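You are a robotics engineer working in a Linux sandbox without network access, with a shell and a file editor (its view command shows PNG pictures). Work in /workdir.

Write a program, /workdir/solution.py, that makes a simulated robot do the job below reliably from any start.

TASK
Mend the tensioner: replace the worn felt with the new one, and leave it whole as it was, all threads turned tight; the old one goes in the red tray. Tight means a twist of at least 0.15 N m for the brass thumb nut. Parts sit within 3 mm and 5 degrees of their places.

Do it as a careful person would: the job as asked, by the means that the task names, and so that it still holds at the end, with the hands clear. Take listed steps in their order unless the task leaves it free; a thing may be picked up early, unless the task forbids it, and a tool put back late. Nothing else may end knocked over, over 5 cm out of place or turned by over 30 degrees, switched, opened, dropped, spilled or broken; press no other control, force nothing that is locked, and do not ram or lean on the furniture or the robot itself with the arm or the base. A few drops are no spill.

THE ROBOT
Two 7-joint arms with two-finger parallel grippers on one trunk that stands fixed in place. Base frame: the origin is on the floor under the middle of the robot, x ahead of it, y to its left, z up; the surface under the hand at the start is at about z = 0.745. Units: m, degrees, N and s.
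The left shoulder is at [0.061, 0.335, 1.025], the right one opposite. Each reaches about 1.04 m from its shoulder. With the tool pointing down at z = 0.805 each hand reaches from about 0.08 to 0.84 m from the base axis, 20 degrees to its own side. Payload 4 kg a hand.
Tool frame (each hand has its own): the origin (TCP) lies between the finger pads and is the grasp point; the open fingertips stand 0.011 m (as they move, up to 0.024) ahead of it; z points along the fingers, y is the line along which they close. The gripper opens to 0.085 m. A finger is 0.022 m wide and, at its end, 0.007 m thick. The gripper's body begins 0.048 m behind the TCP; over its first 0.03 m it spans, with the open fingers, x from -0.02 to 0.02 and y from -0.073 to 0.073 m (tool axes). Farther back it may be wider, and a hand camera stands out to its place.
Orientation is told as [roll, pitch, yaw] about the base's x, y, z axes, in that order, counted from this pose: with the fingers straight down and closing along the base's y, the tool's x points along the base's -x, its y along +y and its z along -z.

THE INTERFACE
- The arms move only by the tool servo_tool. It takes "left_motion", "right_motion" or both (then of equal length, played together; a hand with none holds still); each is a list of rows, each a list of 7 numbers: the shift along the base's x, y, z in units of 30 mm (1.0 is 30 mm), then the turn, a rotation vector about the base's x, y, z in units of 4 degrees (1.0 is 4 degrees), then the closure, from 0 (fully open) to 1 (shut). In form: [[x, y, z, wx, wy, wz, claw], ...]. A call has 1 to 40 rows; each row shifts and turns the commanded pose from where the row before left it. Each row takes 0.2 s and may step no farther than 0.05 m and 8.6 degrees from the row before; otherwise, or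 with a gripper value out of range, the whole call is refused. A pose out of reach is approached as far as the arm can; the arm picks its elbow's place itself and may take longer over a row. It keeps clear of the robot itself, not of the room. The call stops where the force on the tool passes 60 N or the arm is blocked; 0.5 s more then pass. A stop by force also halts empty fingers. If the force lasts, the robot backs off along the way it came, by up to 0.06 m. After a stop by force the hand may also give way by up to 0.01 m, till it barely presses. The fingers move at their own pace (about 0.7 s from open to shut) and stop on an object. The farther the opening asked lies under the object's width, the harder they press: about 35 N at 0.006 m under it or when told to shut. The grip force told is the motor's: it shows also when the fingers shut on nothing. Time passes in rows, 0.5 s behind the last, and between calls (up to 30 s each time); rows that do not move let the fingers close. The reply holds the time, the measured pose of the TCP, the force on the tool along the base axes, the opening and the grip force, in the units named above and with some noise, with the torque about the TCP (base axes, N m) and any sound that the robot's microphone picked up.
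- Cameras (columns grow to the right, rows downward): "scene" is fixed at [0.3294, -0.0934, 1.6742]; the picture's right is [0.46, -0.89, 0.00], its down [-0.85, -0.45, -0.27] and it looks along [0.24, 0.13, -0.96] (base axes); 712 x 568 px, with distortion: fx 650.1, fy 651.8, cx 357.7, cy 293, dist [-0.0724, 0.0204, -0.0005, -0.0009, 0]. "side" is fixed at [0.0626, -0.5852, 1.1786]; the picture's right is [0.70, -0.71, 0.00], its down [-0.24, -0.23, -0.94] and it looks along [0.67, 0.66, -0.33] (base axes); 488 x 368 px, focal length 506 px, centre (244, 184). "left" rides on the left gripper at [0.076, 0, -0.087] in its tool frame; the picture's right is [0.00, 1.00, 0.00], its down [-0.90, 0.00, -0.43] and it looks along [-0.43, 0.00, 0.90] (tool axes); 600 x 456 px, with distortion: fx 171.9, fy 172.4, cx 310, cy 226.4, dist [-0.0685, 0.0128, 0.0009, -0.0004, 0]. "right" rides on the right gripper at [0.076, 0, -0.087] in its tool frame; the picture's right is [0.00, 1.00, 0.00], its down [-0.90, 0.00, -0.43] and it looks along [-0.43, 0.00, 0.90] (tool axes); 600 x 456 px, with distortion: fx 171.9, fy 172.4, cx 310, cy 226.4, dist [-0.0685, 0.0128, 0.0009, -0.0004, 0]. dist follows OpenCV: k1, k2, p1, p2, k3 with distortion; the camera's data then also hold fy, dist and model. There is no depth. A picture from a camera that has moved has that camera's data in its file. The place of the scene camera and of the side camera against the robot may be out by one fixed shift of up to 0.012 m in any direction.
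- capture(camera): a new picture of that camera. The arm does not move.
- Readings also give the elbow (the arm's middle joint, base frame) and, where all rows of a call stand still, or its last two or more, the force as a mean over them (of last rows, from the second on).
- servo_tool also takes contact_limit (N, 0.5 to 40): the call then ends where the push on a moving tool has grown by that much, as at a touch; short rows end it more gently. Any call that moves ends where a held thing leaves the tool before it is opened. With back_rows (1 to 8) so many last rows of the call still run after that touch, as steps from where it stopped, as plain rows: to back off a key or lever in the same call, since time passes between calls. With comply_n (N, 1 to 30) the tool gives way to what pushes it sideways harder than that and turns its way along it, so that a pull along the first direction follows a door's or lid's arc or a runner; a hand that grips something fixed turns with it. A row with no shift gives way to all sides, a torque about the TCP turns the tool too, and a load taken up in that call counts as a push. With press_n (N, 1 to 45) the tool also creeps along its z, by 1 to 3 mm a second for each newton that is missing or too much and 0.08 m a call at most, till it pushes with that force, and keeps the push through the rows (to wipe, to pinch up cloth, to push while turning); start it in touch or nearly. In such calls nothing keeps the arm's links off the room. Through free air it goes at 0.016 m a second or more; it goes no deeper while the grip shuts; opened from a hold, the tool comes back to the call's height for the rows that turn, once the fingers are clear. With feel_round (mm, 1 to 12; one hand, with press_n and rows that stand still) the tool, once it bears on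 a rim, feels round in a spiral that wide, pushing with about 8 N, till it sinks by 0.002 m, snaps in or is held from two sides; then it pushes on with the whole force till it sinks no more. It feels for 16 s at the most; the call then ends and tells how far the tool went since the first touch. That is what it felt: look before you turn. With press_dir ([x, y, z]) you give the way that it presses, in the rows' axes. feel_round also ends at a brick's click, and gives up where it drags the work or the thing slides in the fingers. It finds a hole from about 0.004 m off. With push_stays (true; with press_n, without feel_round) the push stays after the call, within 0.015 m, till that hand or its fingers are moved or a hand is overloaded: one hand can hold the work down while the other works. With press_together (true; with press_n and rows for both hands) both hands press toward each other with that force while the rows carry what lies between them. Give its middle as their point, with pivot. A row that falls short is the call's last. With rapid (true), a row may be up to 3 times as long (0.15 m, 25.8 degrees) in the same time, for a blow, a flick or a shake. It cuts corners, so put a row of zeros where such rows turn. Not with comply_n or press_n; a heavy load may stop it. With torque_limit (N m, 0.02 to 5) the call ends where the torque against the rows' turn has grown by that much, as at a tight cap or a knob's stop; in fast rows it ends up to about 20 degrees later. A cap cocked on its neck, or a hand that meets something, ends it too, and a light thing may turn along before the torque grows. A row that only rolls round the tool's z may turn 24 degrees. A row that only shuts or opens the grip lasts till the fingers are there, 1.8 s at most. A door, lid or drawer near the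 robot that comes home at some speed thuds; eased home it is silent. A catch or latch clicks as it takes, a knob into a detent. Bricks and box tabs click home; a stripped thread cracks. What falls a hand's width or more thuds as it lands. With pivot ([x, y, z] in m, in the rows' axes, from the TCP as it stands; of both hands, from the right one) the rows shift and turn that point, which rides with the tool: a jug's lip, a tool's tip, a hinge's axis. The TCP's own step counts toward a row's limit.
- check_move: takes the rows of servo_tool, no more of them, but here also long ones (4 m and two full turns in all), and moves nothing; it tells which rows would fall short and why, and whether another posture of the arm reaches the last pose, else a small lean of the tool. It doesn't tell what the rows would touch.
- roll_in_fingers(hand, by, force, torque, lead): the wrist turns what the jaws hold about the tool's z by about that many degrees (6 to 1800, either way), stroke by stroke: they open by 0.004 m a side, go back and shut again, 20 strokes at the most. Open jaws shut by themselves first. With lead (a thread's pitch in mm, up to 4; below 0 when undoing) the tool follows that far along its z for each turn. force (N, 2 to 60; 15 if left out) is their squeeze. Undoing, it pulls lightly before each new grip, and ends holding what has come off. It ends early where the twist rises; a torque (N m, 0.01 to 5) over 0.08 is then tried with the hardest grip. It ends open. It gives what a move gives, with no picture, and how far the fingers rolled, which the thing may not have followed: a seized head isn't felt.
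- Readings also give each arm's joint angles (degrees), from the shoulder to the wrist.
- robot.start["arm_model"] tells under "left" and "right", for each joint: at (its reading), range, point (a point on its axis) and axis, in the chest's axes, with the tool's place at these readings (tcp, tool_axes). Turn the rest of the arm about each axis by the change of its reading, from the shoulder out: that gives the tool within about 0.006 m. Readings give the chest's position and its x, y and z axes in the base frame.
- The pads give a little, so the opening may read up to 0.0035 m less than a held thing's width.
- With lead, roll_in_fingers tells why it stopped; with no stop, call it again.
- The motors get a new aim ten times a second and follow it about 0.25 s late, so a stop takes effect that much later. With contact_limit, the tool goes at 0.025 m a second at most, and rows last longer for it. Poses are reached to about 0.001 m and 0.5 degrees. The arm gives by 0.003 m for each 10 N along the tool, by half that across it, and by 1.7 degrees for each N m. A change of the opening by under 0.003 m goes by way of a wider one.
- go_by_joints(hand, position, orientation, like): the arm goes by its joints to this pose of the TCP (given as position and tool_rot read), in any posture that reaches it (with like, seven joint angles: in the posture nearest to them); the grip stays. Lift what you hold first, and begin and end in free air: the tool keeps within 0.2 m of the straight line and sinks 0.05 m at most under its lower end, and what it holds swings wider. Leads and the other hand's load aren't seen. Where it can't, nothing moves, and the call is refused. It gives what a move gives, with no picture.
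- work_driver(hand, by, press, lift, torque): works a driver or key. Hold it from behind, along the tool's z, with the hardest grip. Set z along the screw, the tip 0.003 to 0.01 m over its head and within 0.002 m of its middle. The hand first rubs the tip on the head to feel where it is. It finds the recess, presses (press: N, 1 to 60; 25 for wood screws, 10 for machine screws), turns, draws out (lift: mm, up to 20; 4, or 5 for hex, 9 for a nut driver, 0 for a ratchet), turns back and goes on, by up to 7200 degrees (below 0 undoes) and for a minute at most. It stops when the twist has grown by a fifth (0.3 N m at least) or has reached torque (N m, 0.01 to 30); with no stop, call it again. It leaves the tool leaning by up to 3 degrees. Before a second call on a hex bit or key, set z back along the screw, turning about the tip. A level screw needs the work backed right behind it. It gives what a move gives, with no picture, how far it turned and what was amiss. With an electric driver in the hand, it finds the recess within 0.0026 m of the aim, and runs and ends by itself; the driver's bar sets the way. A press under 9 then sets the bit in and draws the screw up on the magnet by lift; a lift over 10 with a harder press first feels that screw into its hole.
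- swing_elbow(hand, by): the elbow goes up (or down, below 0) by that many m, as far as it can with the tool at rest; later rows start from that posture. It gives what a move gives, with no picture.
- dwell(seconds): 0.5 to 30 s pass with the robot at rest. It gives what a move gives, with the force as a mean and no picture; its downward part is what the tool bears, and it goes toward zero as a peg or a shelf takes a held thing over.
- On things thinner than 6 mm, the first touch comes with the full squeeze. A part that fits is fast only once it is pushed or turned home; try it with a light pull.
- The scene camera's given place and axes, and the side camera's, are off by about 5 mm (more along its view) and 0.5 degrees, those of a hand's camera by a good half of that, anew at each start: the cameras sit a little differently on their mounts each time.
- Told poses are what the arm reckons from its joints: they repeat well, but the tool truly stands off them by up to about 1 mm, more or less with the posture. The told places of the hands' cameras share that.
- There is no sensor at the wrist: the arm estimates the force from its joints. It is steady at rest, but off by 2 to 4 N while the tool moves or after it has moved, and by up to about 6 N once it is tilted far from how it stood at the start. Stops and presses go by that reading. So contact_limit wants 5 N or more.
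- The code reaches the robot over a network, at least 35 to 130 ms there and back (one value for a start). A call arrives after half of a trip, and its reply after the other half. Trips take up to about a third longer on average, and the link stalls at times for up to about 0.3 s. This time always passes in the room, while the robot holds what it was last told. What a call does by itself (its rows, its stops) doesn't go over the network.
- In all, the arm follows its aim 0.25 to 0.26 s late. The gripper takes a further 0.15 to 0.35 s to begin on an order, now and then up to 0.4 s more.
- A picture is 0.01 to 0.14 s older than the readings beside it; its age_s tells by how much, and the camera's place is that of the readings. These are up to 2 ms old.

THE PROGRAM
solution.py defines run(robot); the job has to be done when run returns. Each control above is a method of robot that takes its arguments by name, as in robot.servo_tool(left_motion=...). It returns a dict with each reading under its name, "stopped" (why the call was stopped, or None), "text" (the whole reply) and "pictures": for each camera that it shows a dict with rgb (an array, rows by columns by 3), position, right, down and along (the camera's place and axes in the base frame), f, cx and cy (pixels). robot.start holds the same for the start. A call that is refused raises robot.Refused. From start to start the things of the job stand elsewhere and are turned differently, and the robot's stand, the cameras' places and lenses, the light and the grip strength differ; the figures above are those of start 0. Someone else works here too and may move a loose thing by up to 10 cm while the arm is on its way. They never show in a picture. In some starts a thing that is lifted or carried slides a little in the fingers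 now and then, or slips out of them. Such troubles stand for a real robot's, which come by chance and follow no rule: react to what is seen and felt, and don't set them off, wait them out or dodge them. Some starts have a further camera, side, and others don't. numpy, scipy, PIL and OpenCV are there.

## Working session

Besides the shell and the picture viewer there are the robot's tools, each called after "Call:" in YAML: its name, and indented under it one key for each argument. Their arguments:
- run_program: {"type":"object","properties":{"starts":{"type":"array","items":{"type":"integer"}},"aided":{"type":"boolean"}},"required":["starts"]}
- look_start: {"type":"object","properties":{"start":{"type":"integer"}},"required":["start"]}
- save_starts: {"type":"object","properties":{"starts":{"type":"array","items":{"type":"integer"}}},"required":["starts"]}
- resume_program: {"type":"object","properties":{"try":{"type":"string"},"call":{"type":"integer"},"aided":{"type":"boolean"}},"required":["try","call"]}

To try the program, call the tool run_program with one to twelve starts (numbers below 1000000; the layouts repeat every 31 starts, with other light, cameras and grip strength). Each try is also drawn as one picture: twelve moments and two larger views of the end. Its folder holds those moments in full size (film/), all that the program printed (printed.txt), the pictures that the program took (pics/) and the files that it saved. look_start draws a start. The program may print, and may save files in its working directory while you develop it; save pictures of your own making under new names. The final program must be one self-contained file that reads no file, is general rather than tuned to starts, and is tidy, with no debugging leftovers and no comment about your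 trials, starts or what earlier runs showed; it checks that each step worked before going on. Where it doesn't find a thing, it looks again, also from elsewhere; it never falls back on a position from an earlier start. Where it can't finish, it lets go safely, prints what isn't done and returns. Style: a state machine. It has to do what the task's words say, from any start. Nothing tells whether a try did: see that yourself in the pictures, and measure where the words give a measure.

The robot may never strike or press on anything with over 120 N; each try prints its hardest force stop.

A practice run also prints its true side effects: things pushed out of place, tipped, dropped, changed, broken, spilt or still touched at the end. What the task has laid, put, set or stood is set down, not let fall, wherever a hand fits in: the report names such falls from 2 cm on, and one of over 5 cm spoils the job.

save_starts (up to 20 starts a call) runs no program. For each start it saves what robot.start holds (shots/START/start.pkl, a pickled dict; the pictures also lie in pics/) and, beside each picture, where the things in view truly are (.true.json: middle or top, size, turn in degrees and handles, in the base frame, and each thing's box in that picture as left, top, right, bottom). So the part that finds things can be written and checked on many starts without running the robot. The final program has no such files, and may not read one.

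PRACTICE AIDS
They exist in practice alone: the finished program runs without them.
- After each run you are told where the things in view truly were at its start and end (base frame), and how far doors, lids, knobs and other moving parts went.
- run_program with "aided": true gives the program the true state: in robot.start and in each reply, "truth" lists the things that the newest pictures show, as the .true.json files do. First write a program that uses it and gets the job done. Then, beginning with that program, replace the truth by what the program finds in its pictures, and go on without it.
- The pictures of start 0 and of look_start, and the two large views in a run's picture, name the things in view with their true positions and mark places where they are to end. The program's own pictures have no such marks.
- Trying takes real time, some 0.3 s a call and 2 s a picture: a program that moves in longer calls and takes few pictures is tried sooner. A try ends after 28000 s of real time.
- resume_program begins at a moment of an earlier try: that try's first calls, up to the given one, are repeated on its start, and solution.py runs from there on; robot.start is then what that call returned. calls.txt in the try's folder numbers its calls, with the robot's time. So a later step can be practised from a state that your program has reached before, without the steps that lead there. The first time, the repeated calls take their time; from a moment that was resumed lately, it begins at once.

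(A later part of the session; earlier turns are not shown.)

Call:
run_program:
  starts: [212,213,214,215,216,217,218,219,220,221,222,223]

```text
start 212: the program ran to its end; ended at 478 s after 235 calls; force stops 0; side effects: none; picture: runs/041_start212/film.png
truly, at the start (base frame, m): new felt middle [0.577, 0.249, 0.766], turned -65.0 degrees; sprung pressure disc middle [0.67, 0.01, 0.772], turned -90.0 degrees; brass thumb nut middle [0.67, 0.01, 0.786], turned -90.0 degrees; worn felt middle [0.67, 0.01, 0.762], turned -90.0 degrees; scrap dish top [0.571, 0.111, 0.749], turned 41.0 degrees; coil turns tester middle [0.615, -0.442, 0.802], turned 0.0 degrees; felt holder middle [0.577, 0.249, 0.759], turned -65.0 degrees; tester power slider middle [0.565, -0.52, 0.783], slid to 0.0 (shut 0.0, open 0.018); red tray middle [0.571, 0.111, 0.755], turned 41.0 degrees; blue test button middle [0.639, -0.52, 0.776], slid to -0.0 (shut 0.0, open 0.003)
truly, at the end (base frame, m): new felt middle [0.67, 0.01, 0.762], turned -84.0 degrees; sprung pressure disc middle [0.67, 0.011, 0.772], turned -91.0 degrees; brass thumb nut middle [0.67, 0.01, 0.786], turned -6.0 degrees; worn felt middle [0.569, 0.113, 0.752], turned -100.0 degrees; scrap dish top [0.571, 0.111, 0.749], turned 41.0 degrees; red tray middle [0.571, 0.111, 0.755], turned 41.0 degrees; tensioner leaflet middle [0.849, 0.03, 0.878], turned -98.0 degrees; felt holder middle [0.577, 0.249, 0.759], turned -65.0 degrees; tester power slider middle [0.565, -0.52, 0.783], slid to 0.0 (shut 0.0, open 0.018); coil turns tester middle [0.615, -0.442, 0.802], turned 0.0 degrees; blue test button middle [0.639, -0.52, 0.776], slid to -0.0 (shut 0.0, open 0.003)
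truly, parts that move: tester power slider slides from 0 (shut) to 18 (open) mm: 0 at the start, 0 to 0 on the way, 0 at the end; blue test button slides from 0 (shut) to 3 (open) mm: -0 at the start, -0 to -0 on the way, -0 at the end
done: undo the thumb nut
done: take the thumb nut off
done: take the pressure disc off
done: put the worn felt in the tray
done: fit the new felt
done: fit the pressure disc
done: put the thumb nut on
done: turn the thumb nut tight

start 213: the program ran to its end; ended at 467 s after 237 calls; force stops 0; side effects: none; picture: runs/041_start213/film.png
truly, at the start (base frame, m): new felt middle [0.669, 0.293, 0.766], turned -118.0 degrees; sprung pressure disc middle [0.72, 0.06, 0.772], turned -90.0 degrees; brass thumb nut middle [0.72, 0.06, 0.786], turned -90.0 degrees; worn felt middle [0.72, 0.06, 0.762], turned -90.0 degrees; scrap dish top [0.67, -0.17, 0.749], turned -90.0 degrees; felt holder middle [0.669, 0.293, 0.759], turned -118.0 degrees; red tray middle [0.67, -0.17, 0.755], turned -90.0 degrees; coil turns tester middle [0.665, -0.392, 0.802], turned 0.0 degrees
truly, at the end (base frame, m): new felt middle [0.72, 0.06, 0.762], turned -137.0 degrees; sprung pressure disc middle [0.72, 0.06, 0.772], turned -91.0 degrees; brass thumb nut middle [0.72, 0.06, 0.786], turned 0.0 degrees; worn felt middle [0.671, -0.165, 0.752], turned -108.0 degrees; scrap dish top [0.67, -0.17, 0.749], turned -90.0 degrees; red tray middle [0.67, -0.17, 0.755], turned -90.0 degrees; felt holder middle [0.669, 0.293, 0.759], turned -118.0 degrees; tensioner leaflet middle [0.943, 0.042, 0.878], turned -85.0 degrees; tester power slider middle [0.615, -0.47, 0.783], slid to 0.0 (shut 0.0, open 0.018); coil turns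 tester middle [0.665, -0.392, 0.802], turned 0.0 degrees
truly, parts that move: tester power slider slides from 0 (shut) to 18 (open) mm: 0 at the start, 0 to 0 on the way, 0 at the end
done: undo the thumb nut
done: take the thumb nut off
done: take the pressure disc off
done: put the worn felt in the tray
done: fit the new felt
done: fit the pressure disc
done: put the thumb nut on
done: turn the thumb nut tight

start 214: the program ran to its end; ended at 482 s after 253 calls; force stops 0; side effects: none; picture: runs/041_start214/film.png
truly, at the start (base frame, m): new felt middle [0.826, -0.034, 0.766], turned -124.0 degrees; sprung pressure disc middle [0.693, -0.255, 0.772], turned -135.0 degrees; brass thumb nut middle [0.693, -0.255, 0.786], turned -135.0 degrees; worn felt middle [0.693, -0.255, 0.762], turned -135.0 degrees; scrap dish top [0.72, -0.117, 0.749], turned -7.0 degrees; coil turns tester middle [0.334, -0.536, 0.802], turned -45.0 degrees; tensioner leaflet middle [0.83, -0.384, 0.878], turned -144.0 degrees; red tray middle [0.72, -0.117, 0.755], turned -7.0 degrees
truly, at the end (base frame, m): new felt middle [0.693, -0.255, 0.762], turned -139.0 degrees; sprung pressure disc middle [0.693, -0.255, 0.772], turned -117.0 degrees; brass thumb nut middle [0.693, -0.255, 0.786], turned -101.0 degrees; worn felt middle [0.72, -0.114, 0.752], turned -123.0 degrees; scrap dish top [0.72, -0.116, 0.749], turned -7.0 degrees; red tray middle [0.72, -0.116, 0.755], turned -7.0 degrees; tensioner leaflet middle [0.83, -0.384, 0.878], turned -144.0 degrees; felt holder middle [0.826, -0.034, 0.759], turned -124.0 degrees; coil turns tester middle [0.334, -0.536, 0.802], turned -45.0 degrees
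done: undo the thumb nut
the thumb nut slipped out; trying again
done: take the thumb nut off
the pressure disc slipped out; trying again
done: take the pressure disc off
done: put the worn felt in the tray
done: fit the new felt
done: fit the pressure disc
done: put the thumb nut on
done: turn the thumb nut tight

start 215: the program ran to its end; ended at 548 s after 250 calls; force stops 0; side effects: none; picture: runs/041_start215/film.png
truly, at the start (base frame, m): new felt middle [0.605, 0.324, 0.766], turned -80.0 degrees; sprung pressure disc middle [0.72, 0.06, 0.772], turned -90.0 degrees; brass thumb nut middle [0.72, 0.06, 0.786], turned -90.0 degrees; scrap dish top [0.67, -0.17, 0.749], turned -90.0 degrees; red tray middle [0.67, -0.17, 0.755], turned -90.0 degrees; coil turns tester middle [0.665, -0.393, 0.802], turned 0.0 degrees; felt holder middle [0.605, 0.324, 0.759], turned -80.0 degrees; tester power slider middle [0.615, -0.47, 0.783], slid to 0.0 (shut 0.0, open 0.018)
truly, at the end (base frame, m): new felt middle [0.72, 0.061, 0.762], turned -87.0 degrees; sprung pressure disc middle [0.72, 0.06, 0.772], turned -91.0 degrees; brass thumb nut middle [0.72, 0.06, 0.786], turned -9.0 degrees; worn felt middle [0.668, -0.166, 0.752], turned -108.0 degrees; scrap dish top [0.668, -0.171, 0.749], turned -90.0 degrees; red tray middle [0.668, -0.171, 0.755], turned -90.0 degrees; tensioner leaflet middle [0.925, 0.092, 0.878], turned -101.0 degrees; felt holder middle [0.605, 0.324, 0.759], turned -80.0 degrees; tester power slider middle [0.615, -0.47, 0.783], slid to 0.0 (shut 0.0, open 0.018); coil turns tester middle [0.665, -0.393, 0.802], turned 0.0 degrees
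truly, parts that move: tester power slider slides from 0 (shut) to 18 (open) mm: 0 at the start, 0 to 0 on the way, 0 at the end
done: undo the thumb nut
the thumb nut slipped out; trying again
done: take the thumb nut off
done: take the pressure disc off
done: put the worn felt in the tray
done: fit the new felt
done: fit the pressure disc
done: put the thumb nut on
done: turn the thumb nut tight

start 216: the program ran to its end; ended at 469 s after 235 calls; force stops 0; side effects: none; picture: runs/041_start216/film.png
truly, at the start (base frame, m): new felt middle [0.686, 0.291, 0.766], turned -65.0 degrees; sprung pressure disc middle [0.72, 0.06, 0.772], turned -90.0 degrees; brass thumb nut middle [0.72, 0.06, 0.786], turned -90.0 degrees; worn felt middle [0.72, 0.06, 0.762], turned -90.0 degrees; scrap dish top [0.67, -0.17, 0.749], turned -90.0 degrees; red tray middle [0.67, -0.17, 0.755], turned -90.0 degrees; felt holder middle [0.686, 0.291, 0.759], turned -65.0 degrees; coil turns tester middle [0.665, -0.393, 0.802], turned 0.0 degrees
truly, at the end (base frame, m): new felt middle [0.72, 0.059, 0.762], turned -85.0 degrees; sprung pressure disc middle [0.72, 0.06, 0.772], turned -91.0 degrees; brass thumb nut middle [0.72, 0.06, 0.786], turned -5.0 degrees; worn felt middle [0.669, -0.164, 0.752], turned -108.0 degrees; scrap dish top [0.67, -0.17, 0.749], turned -90.0 degrees; tensioner leaflet middle [0.885, 0.029, 0.878], turned -80.0 degrees; red tray middle [0.67, -0.17, 0.755], turned -90.0 degrees; felt holder middle [0.686, 0.291, 0.759], turned -65.0 degrees; tester power slider middle [0.615, -0.47, 0.783], slid to 0.0 (shut 0.0, open 0.018); coil turns tester middle [0.665, -0.393, 0.802], turned 0.0 degrees
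truly, parts that move: tester power slider slides from 0 (shut) to 18 (open) mm: 0 at the start, 0 to 0 on the way, 0 at the end
done: undo the thumb nut
done: take the thumb nut off
done: take the pressure disc off
done: put the worn felt in the tray
done: fit the new felt
done: fit the pressure disc
done: put the thumb nut on
done: turn the thumb nut tight

start 217: the program ran to its end; ended at 471 s after 232 calls; force stops 0; side effects: none; picture: runs/041_start217/film.png
truly, at the start (base frame, m): new felt middle [0.614, 0.238, 0.766], turned -72.0 degrees; sprung pressure disc middle [0.67, 0.01, 0.772], turned -90.0 degrees; brass thumb nut middle [0.67, 0.01, 0.786], turned -90.0 degrees; worn felt middle [0.67, 0.01, 0.762], turned -90.0 degrees; scrap dish top [0.62, -0.22, 0.749], turned -90.0 degrees; coil turns tester middle [0.615, -0.442, 0.802], turned 0.0 degrees; tester power slider middle [0.565, -0.52, 0.783], slid to 0.0 (shut 0.0, open 0.018); red tray middle [0.62, -0.22, 0.755], turned -90.0 degrees; blue test button middle [0.639, -0.52, 0.776], slid to -0.0 (shut 0.0, open 0.003); felt holder middle [0.614, 0.238, 0.759], turned -72.0 degrees
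truly, at the end (base frame, m): new felt middle [0.671, 0.01, 0.762], turned -90.0 degrees; sprung pressure disc middle [0.67, 0.011, 0.772], turned -90.0 degrees; brass thumb nut middle [0.67, 0.01, 0.786], turned -7.0 degrees; worn felt middle [0.618, -0.215, 0.752], turned -108.0 degrees; scrap dish top [0.619, -0.221, 0.749], turned -90.0 degrees; tensioner leaflet middle [0.841, 0.012, 0.878], turned -87.0 degrees; felt holder middle [0.614, 0.238, 0.759], turned -72.0 degrees; red tray middle [0.619, -0.221, 0.755], turned -90.0 degrees; tester power slider middle [0.565, -0.52, 0.783], slid to 0.0 (shut 0.0, open 0.018); coil turns tester middle [0.615, -0.442, 0.802], turned 0.0 degrees; blue test button middle [0.639, -0.52, 0.776], slid to -0.0 (shut 0.0, open 0.003)
truly, parts that move: tester power slider slides from 0 (shut) to 18 (open) mm: 0 at the start, 0 to 0 on the way, 0 at the end; blue test button slides from 0 (shut) to 3 (open) mm: -0 at the start, -0 to -0 on the way, -0 at the end
done: undo the thumb nut
done: take the thumb nut off
done: take the pressure disc off
done: put the worn felt in the tray
done: fit the new felt
done: fit the pressure disc
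done: put the thumb nut on
done: turn the thumb nut tight

start 218: the program ran to its end; ended at 469 s after 235 calls; force stops 0; side effects: none; picture: runs/041_start218/film.png
truly, at the start (base frame, m): new felt middle [0.702, 0.292, 0.766], turned -104.0 degrees; sprung pressure disc middle [0.72, 0.06, 0.772], turned -90.0 degrees; brass thumb nut middle [0.72, 0.06, 0.786], turned -90.0 degrees; scrap dish top [0.67, -0.17, 0.749], turned -90.0 degrees; coil turns tester middle [0.665, -0.392, 0.802], turned 0.0 degrees; red tray middle [0.67, -0.17, 0.755], turned -90.0 degrees
truly, at the end (base frame, m): new felt middle [0.72, 0.06, 0.762], turned -122.0 degrees; sprung pressure disc middle [0.72, 0.06, 0.772], turned -90.0 degrees; brass thumb nut middle [0.72, 0.06, 0.786], turned -1.0 degrees; worn felt middle [0.67, -0.166, 0.752], turned -108.0 degrees; scrap dish top [0.67, -0.17, 0.749], turned -90.0 degrees; red tray middle [0.67, -0.17, 0.755], turned -90.0 degrees; tensioner leaflet middle [0.905, 0.133, 0.878], turned -102.0 degrees; felt holder middle [0.702, 0.292, 0.759], turned -104.0 degrees; tester power slider middle [0.615, -0.47, 0.783], slid to 0.0 (shut 0.0, open 0.018); coil turns tester middle [0.665, -0.392, 0.802], turned 0.0 degrees
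truly, parts that move: tester power slider slides from 0 (shut) to 18 (open) mm: 0 at the start, 0 to 0 on the way, 0 at the end; blue test button slides from 0 (shut) to 3 (open) mm: -0 at the start, -0 to -0 on the way, -0 at the end
done: undo the thumb nut
done: take the thumb nut off
done: take the pressure disc off
done: put the worn felt in the tray
done: fit the new felt
done: fit the pressure disc
done: put the thumb nut on
done: turn the thumb nut tight

start 219: the program ran to its end; ended at 496 s after 238 calls; force stops 0; side effects: none; picture: runs/041_start219/film.png
truly, at the start (base frame, m): new felt middle [0.686, 0.207, 0.766], turned -63.0 degrees; sprung pressure disc middle [0.72, 0.06, 0.772], turned -90.0 degrees; brass thumb nut middle [0.72, 0.06, 0.786], turned -90.0 degrees; worn felt middle [0.72, 0.06, 0.762], turned -90.0 degrees; scrap dish top [0.63, 0.055, 0.749], turned -94.0 degrees; felt holder middle [0.686, 0.207, 0.759], turned -63.0 degrees; red tray middle [0.63, 0.055, 0.755], turned -94.0 degrees
truly, at the end (base frame, m): new felt middle [0.72, 0.06, 0.762], turned -74.0 degrees; sprung pressure disc middle [0.72, 0.06, 0.772], turned -91.0 degrees; brass thumb nut middle [0.72, 0.06, 0.786], turned 2.0 degrees; worn felt middle [0.63, 0.054, 0.752], turned -94.0 degrees; scrap dish top [0.631, 0.055, 0.749], turned -94.0 degrees; red tray middle [0.631, 0.055, 0.755], turned -94.0 degrees; felt holder middle [0.686, 0.207, 0.759], turned -63.0 degrees; tensioner leaflet middle [0.886, 0.115, 0.878], turned -82.0 degrees; tester power slider middle [0.615, -0.47, 0.783], slid to 0.0 (shut 0.0, open 0.018); coil turns tester middle [0.665, -0.393, 0.802], turned 0.0 degrees
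truly, parts that move: tester power slider slides from 0 (shut) to 18 (open) mm: 0 at the start, 0 to 0 on the way, 0 at the end
done: undo the thumb nut
done: take the thumb nut off
done: take the pressure disc off
done: put the worn felt in the tray
done: fit the new felt
done: fit the pressure disc
done: put the thumb nut on
done: turn the thumb nut tight

start 220: the program ran to its end; ended at 477 s after 235 calls; force stops 0; side effects: none; picture: runs/041_start220/film.png
truly, at the start (base frame, m): new felt middle [0.698, 0.235, 0.766], turned -61.0 degrees; sprung pressure disc middle [0.72, 0.06, 0.772], turned -90.0 degrees; brass thumb nut middle [0.72, 0.06, 0.786], turned -90.0 degrees; worn felt middle [0.72, 0.06, 0.762], turned -90.0 degrees; scrap dish top [0.67, -0.17, 0.749], turned -90.0 degrees; felt holder middle [0.698, 0.235, 0.759], turned -61.0 degrees; coil turns tester middle [0.665, -0.393, 0.802], turned 0.0 degrees; red tray middle [0.67, -0.17, 0.755], turned -90.0 degrees; tester power slider middle [0.615, -0.47, 0.783], slid to 0.0 (shut 0.0, open 0.018)
truly, at the end (base frame, m): new felt middle [0.72, 0.06, 0.762], turned -75.0 degrees; sprung pressure disc middle [0.72, 0.06, 0.772], turned -91.0 degrees; brass thumb nut middle [0.72, 0.06, 0.786], turned -2.0 degrees; worn felt middle [0.669, -0.165, 0.752], turned -108.0 degrees; scrap dish top [0.67, -0.171, 0.749], turned -90.0 degrees; felt holder middle [0.698, 0.235, 0.759], turned -61.0 degrees; tensioner leaflet middle [0.91, 0.05, 0.878], turned -97.0 degrees; red tray middle [0.67, -0.171, 0.755], turned -90.0 degrees; tester power slider middle [0.615, -0.47, 0.783], slid to 0.0 (shut 0.0, open 0.018); coil turns tester middle [0.665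, -0.393, 0.802], turned 0.0 degrees
truly, parts that move: tester power slider slides from 0 (shut) to 18 (open) mm: 0 at the start, 0 to 0 on the way, 0 at the end
done: undo the thumb nut
done: take the thumb nut off
done: take the pressure disc off
done: put the worn felt in the tray
done: fit the new felt
done: fit the pressure disc
done: put the thumb nut on
done: turn the thumb nut tight

start 221: the program ran to its end; ended at 461 s after 232 calls; force stops 0; side effects: none; picture: runs/041_start221/film.png
truly, at the start (base frame, m): new felt middle [0.673, 0.411, 0.766], turned -103.0 degrees; sprung pressure disc middle [0.62, 0.16, 0.772], turned -90.0 degrees; brass thumb nut middle [0.62, 0.16, 0.786], turned -90.0 degrees; worn felt middle [0.62, 0.16, 0.762], turned -90.0 degrees; scrap dish top [0.57, -0.07, 0.749], turned -90.0 degrees; felt holder middle [0.673, 0.411, 0.759], turned -103.0 degrees; red tray middle [0.57, -0.07, 0.755], turned -90.0 degrees; coil turns tester middle [0.565, -0.292, 0.802], turned 0.0 degrees; tensioner leaflet middle [0.842, 0.135, 0.878], turned -85.0 degrees; tester power slider middle [0.515, -0.37, 0.783], slid to 0.0 (shut 0.0, open 0.018)
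truly, at the end (base frame, m): new felt middle [0.62, 0.16, 0.762], turned -128.0 degrees; sprung pressure disc middle [0.62, 0.16, 0.772], turned -89.0 degrees; brass thumb nut middle [0.62, 0.16, 0.786], turned -118.0 degrees; worn felt middle [0.569, -0.069, 0.752], turned -110.0 degrees; scrap dish top [0.57, -0.07, 0.749], turned -90.0 degrees; red tray middle [0.57, -0.07, 0.755], turned -90.0 degrees; tensioner leaflet middle [0.842, 0.135, 0.878], turned -85.0 degrees; felt holder middle [0.673, 0.41, 0.759], turned -103.0 degrees; tester power slider middle [0.515, -0.37, 0.783], slid to 0.0 (shut 0.0, open 0.018); coil turns tester middle [0.565, -0.292, 0.802], turned 0.0 degrees; blue test button middle [0.589, -0.37, 0.776], slid to -0.0 (shut 0.0, open 0.003)
truly, parts that move: tester power slider slides from 0 (shut) to 18 (open) mm: 0 at the start, 0 to 0 on the way, 0 at the end; blue test button slides from 0 (shut) to 3 (open) mm: -0 at the start, -0 to -0 on the way, -0 at the end
done: undo the thumb nut
done: take the thumb nut off
done: take the pressure disc off
done: put the worn felt in the tray
done: fit the new felt
done: fit the pressure disc
done: put the thumb nut on
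done: turn the thumb nut tight

start 222: the program ran to its end; ended at 459 s after 233 calls; force stops 0; side effects: none; picture: runs/041_start222/film.png
truly, at the start (base frame, m): new felt middle [0.63, 0.289, 0.766], turned -59.0 degrees; sprung pressure disc middle [0.67, 0.11, 0.772], turned -90.0 degrees; brass thumb nut middle [0.67, 0.11, 0.786], turned -90.0 degrees; worn felt middle [0.67, 0.11, 0.762], turned -90.0 degrees; scrap dish top [0.62, -0.12, 0.749], turned -90.0 degrees; red tray middle [0.62, -0.12, 0.755], turned -90.0 degrees; felt holder middle [0.63, 0.289, 0.759], turned -59.0 degrees; coil turns tester middle [0.615, -0.343, 0.802], turned 0.0 degrees; tester power slider middle [0.565, -0.42, 0.783], slid to 0.0 (shut 0.0, open 0.018)
truly, at the end (base frame, m): new felt middle [0.67, 0.111, 0.762], turned -74.0 degrees; sprung pressure disc middle [0.67, 0.11, 0.772], turned -91.0 degrees; brass thumb nut middle [0.67, 0.11, 0.786], turned -3.0 degrees; worn felt middle [0.616, -0.12, 0.752], turned -109.0 degrees; scrap dish top [0.618, -0.121, 0.749], turned -90.0 degrees; felt holder middle [0.63, 0.289, 0.759], turned -58.0 degrees; red tray middle [0.618, -0.121, 0.755], turned -90.0 degrees; tensioner leaflet middle [0.912, 0.193, 0.878], turned -92.0 degrees; tester power slider middle [0.565, -0.42, 0.783], slid to 0.0 (shut 0.0, open 0.018); coil turns tester middle [0.615, -0.343, 0.802], turned 0.0 degrees; blue test button middle [0.639, -0.42, 0.776], slid to -0.0 (shut 0.0, open 0.003)
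truly, parts that move: tester power slider slides from 0 (shut) to 18 (open) mm: 0 at the start, 0 to 0 on the way, 0 at the end; blue test button slides from 0 (shut) to 3 (open) mm: -0 at the start, -0 to -0 on the way, -0 at the end
done: undo the thumb nut
done: take the thumb nut off
done: take the pressure disc off
done: put the worn felt in the tray
done: fit the new felt
done: fit the pressure disc
done: put the thumb nut on
done: turn the thumb nut tight

start 223: the program ran to its end; ended at 446 s after 248 calls; force stops 0; side effects: none; picture: runs/041_start223/film.png
truly, at the start (base frame, m): new felt middle [0.784, -0.015, 0.766], turned -103.0 degrees; sprung pressure disc middle [0.693, -0.254, 0.772], turned -135.0 degrees; brass thumb nut middle [0.693, -0.254, 0.786], turned -135.0 degrees; worn felt middle [0.693, -0.254, 0.762], turned -135.0 degrees; scrap dish top [0.706, -0.106, 0.749], turned 120.0 degrees; coil turns tester middle [0.334, -0.536, 0.802], turned -45.0 degrees; red tray middle [0.706, -0.106, 0.755], turned 120.0 degrees; felt holder middle [0.784, -0.015, 0.759], turned -103.0 degrees; tester power slider middle [0.244, -0.555, 0.783], slid to 0.0 (shut 0.0, open 0.018); blue test button middle [0.296, -0.607, 0.776], slid to -0.0 (shut 0.0, open 0.003)
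truly, at the end (base frame, m): new felt middle [0.692, -0.254, 0.762], turned -122.0 degrees; sprung pressure disc middle [0.692, -0.254, 0.772], turned -135.0 degrees; brass thumb nut middle [0.693, -0.254, 0.786], turned -154.0 degrees; worn felt middle [0.702, -0.104, 0.752], turned -122.0 degrees; scrap dish top [0.706, -0.105, 0.749], turned 120.0 degrees; red tray middle [0.706, -0.105, 0.755], turned 120.0 degrees; felt holder middle [0.784, -0.015, 0.759], turned -103.0 degrees; tensioner leaflet middle [0.872, -0.323, 0.878], turned -134.0 degrees
truly, parts that move: tester power slider slides from 0 (shut) to 18 (open) mm: 0 at the start, 0 to 0 on the way, 0 at the end; blue test button slides from 0 (shut) to 3 (open) mm: -0 at the start, -0 to -0 on the way, -0 at the end
done: undo the thumb nut
done: take the thumb nut off
done: take the pressure disc off
done: put the worn felt in the tray
the new felt has shifted in the fingers; trying again
done: fit the new felt
done: fit the pressure disc
done: put the thumb nut on
done: turn the thumb nut tight
```

View /workdir/runs/041_start214/film.png

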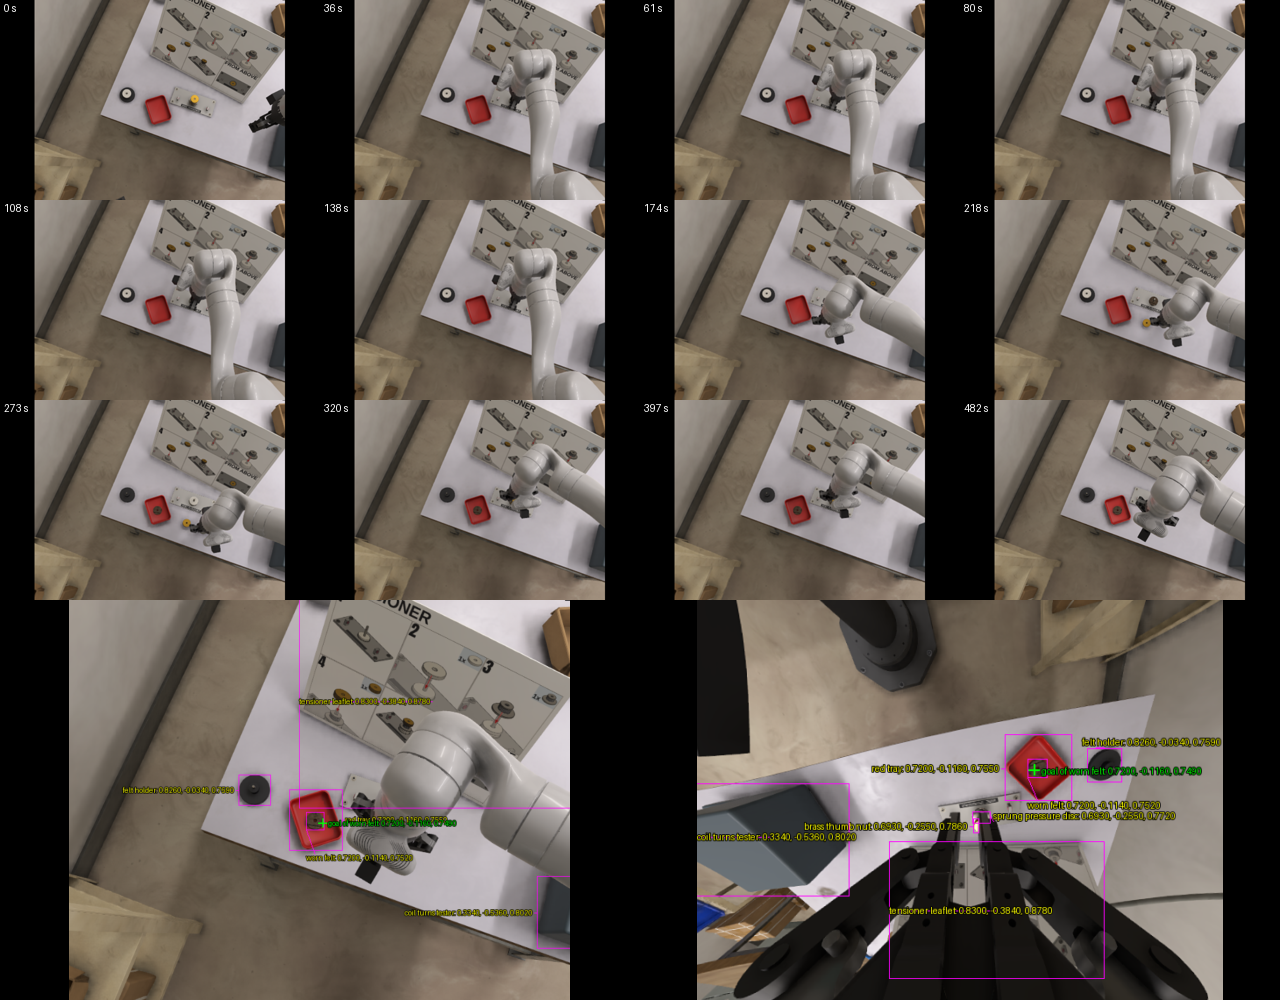

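```bash
cd /workdir && cp solution.py final_041.py; cat src/t_tight.py; tail -12 runs/041_start222/calls.txt; grep -h "roll_" runs/032_start4[0-9]/log.txt runs/032_start5[0-9]/log.txt | sed -E 's/ p \[.*q7 [-0-9.]+//' | cut -c1-330 | head -24
```

```text
def run(robot):
    a=Arm.__new__(Arm); a.robot=robot; a.side='left'; a.reply=robot.start; a.opening=0.044; a.sync()
    a.log=lambda t:None
    o=np.zeros(3); O,C=0.039,0.02
    def yaw():
        r=robot.capture(camera='left')
        return [t['yaw'] for t in r.get('truth',[]) if t['name'] in('brass thumb nut',)]
    def sounds(): return [l for l in a.reply['text'].split('\n') if not l.startswith(('left', 'right', 'clock', 'chest'))]
    a.play([(o,-20*UP,O)]*3)
    for tq in (0.25,0.35,0.5,0.8,1.5):
        a.set_opening(C); a.play([(o,20*UP,C)]*2); a.play([(o,o,O),(o,-20*UP,O),(o,-20*UP,O)]); y=yaw(); t=a.reply['clock']
        a.reply=robot.roll_in_fingers(hand='left',by=90,force=25,torque=tq,lead=1); a.sync()
        print(tq,y,yaw(),round(a.reply['clock']-t),a.read('tool_rot'),a.position,a.reply['stopped'],sounds())
222 430.5 s servo_tool
223 431.8 s servo_tool
224 433.3 s servo_tool
225 446.3 s roll_in_fingers
226 448.1 s servo_tool
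227 449.5 s servo_tool
228 450.6 s servo_tool
229 452.7 s servo_tool
230 454.1 s servo_tool
231 455.4 s servo_tool
232 456.6 s servo_tool
233 458.7 s servo_tool
244 444.4 roll_ 0 {'by': 90, 'force': 25, 'torque': 0.35, 'lead': 1.0} ['fingers rolled: 90.0', 'strokes: 2'] nut [0.72, 0.11, 0.788] t0 y20
261 494.8 roll_ 0 {'by': 90, 'force': 25, 'torque': 0.35, 'lead': 1.0} ['fingers rolled: 1.0', 'strokes: 2', 'stopped: the twist at the wrist rose to the torque asked for'] nut [0.72, 0.11, 0.786] t0 y-121
317 590.2 roll_ 0 {'by': 90, 'force': 25, 'torque': 0.35, 'lead': 1.0} ['fingers rolled: 2.0', 'strokes: 2', 'stopped: the twist at the wrist rose to the torque asked for'] nut [0.67, 0.01, 0.786] t0 y-6
291 481.8 roll_ 0 {'by': 90, 'force': 25, 'torque': 0.35, 'lead': 1.0} ['fingers rolled: 90.0', 'strokes: 2'] nut [0.67, 0.16, 0.788] t0 y165
311 537.0 roll_ 0 {'by': 90, 'force': 25, 'torque': 0.35, 'lead': 1.0} ['fingers rolled: 11.0', 'strokes: 2', 'stopped: the twist at the wrist rose to the torque asked for'] nut [0.67, 0.16, 0.786] t0 y-130
346 613.9 roll_ 0 {'by': 90, 'force': 25, 'torque': 0.35, 'lead': 1.0} ['fingers rolled: 1.0', 'strokes: 2', 'stopped: the twist at the wrist rose to the torque asked for'] nut [0.67, 0.16, 0.786] t0 y63
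403 751.7 roll_ 0 {'by': 90, 'force': 25, 'torque': 0.35, 'lead': 1.0} ['fingers rolled: 17.0', 'strokes: 2', 'stopped: the twist at the wrist rose to the torque asked for'] nut [0.72, 0.06, 0.786] t0 y51
344 640.5 roll_ 0 {'by': 90, 'force': 25, 'torque': 0.35, 'lead': 1.0} ['fingers rolled: 8.0', 'strokes: 2', 'stopped: the twist at the wrist rose to the torque asked for'] nut [0.72, 0.06, 0.786] t0 y-29
279 526.8 roll_ 0 {'by': 90, 'force': 25, 'torque': 0.35, 'lead': 1.0} ['fingers rolled: 11.0', 'strokes: 2', 'stopped: the twist at the wrist rose to the torque asked for'] nut [0.72, 0.16, 0.786] t0 y-116
287 545.6 roll_ 0 {'by': 90, 'force': 25, 'torque': 0.35, 'lead': 1.0} ['fingers rolled: 90.0', 'strokes: 3']
292 570.4 roll_ 0 {'by': 90, 'force': 25, 'torque': 0.35, 'lead': 1.0} ['fingers rolled: 90.0', 'strokes: 3']
297 594.9 roll_ 0 {'by': 90, 'force': 25, 'torque': 0.35, 'lead': 1.0} ['fingers rolled: 90.0', 'strokes: 3']
302 616.5 roll_ 0 {'by': 90, 'force': 25, 'torque': 0.30666666666666664, 'lead': 1.0} ['fingers rolled: 2.0', 'strokes: 2', 'stopped: the twist at the wrist rose to the torque asked for']
332 589.0 roll_ 0 {'by': 90, 'force': 25, 'torque': 0.35, 'lead': 1.0} ['fingers rolled: 1.0', 'strokes: 2', 'stopped: the twist at the wrist rose to the torque asked for']
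```

```bash
cd /workdir && md5sum solution.py final_041.py && wc -l solution.py && ls && ls -d */ | head -50
```

```text
2ba2e42b2c3376689bd51bd1d0f29030  solution.py
2ba2e42b2c3376689bd51bd1d0f29030  final_041.py
1326 solution.py
__pycache__
aft.py
body.py
build.sh
cam.py
caps.py
crop.py
e1.py
e2.py
e3.py
e4.py
ev.py
final_034.py
final_041.py
lg.py
mont.py
pics
resume.py
resume2.py
runs
sh.py
shots
slides.py
solution.py
src
src_016
src_023
src_029
src_033
start0
sub.py
summ.py
v
xlib.py
__pycache__/
pics/
runs/
shots/
src/
src_016/
src_023/
src_029/
src_033/
start0/
v/
```

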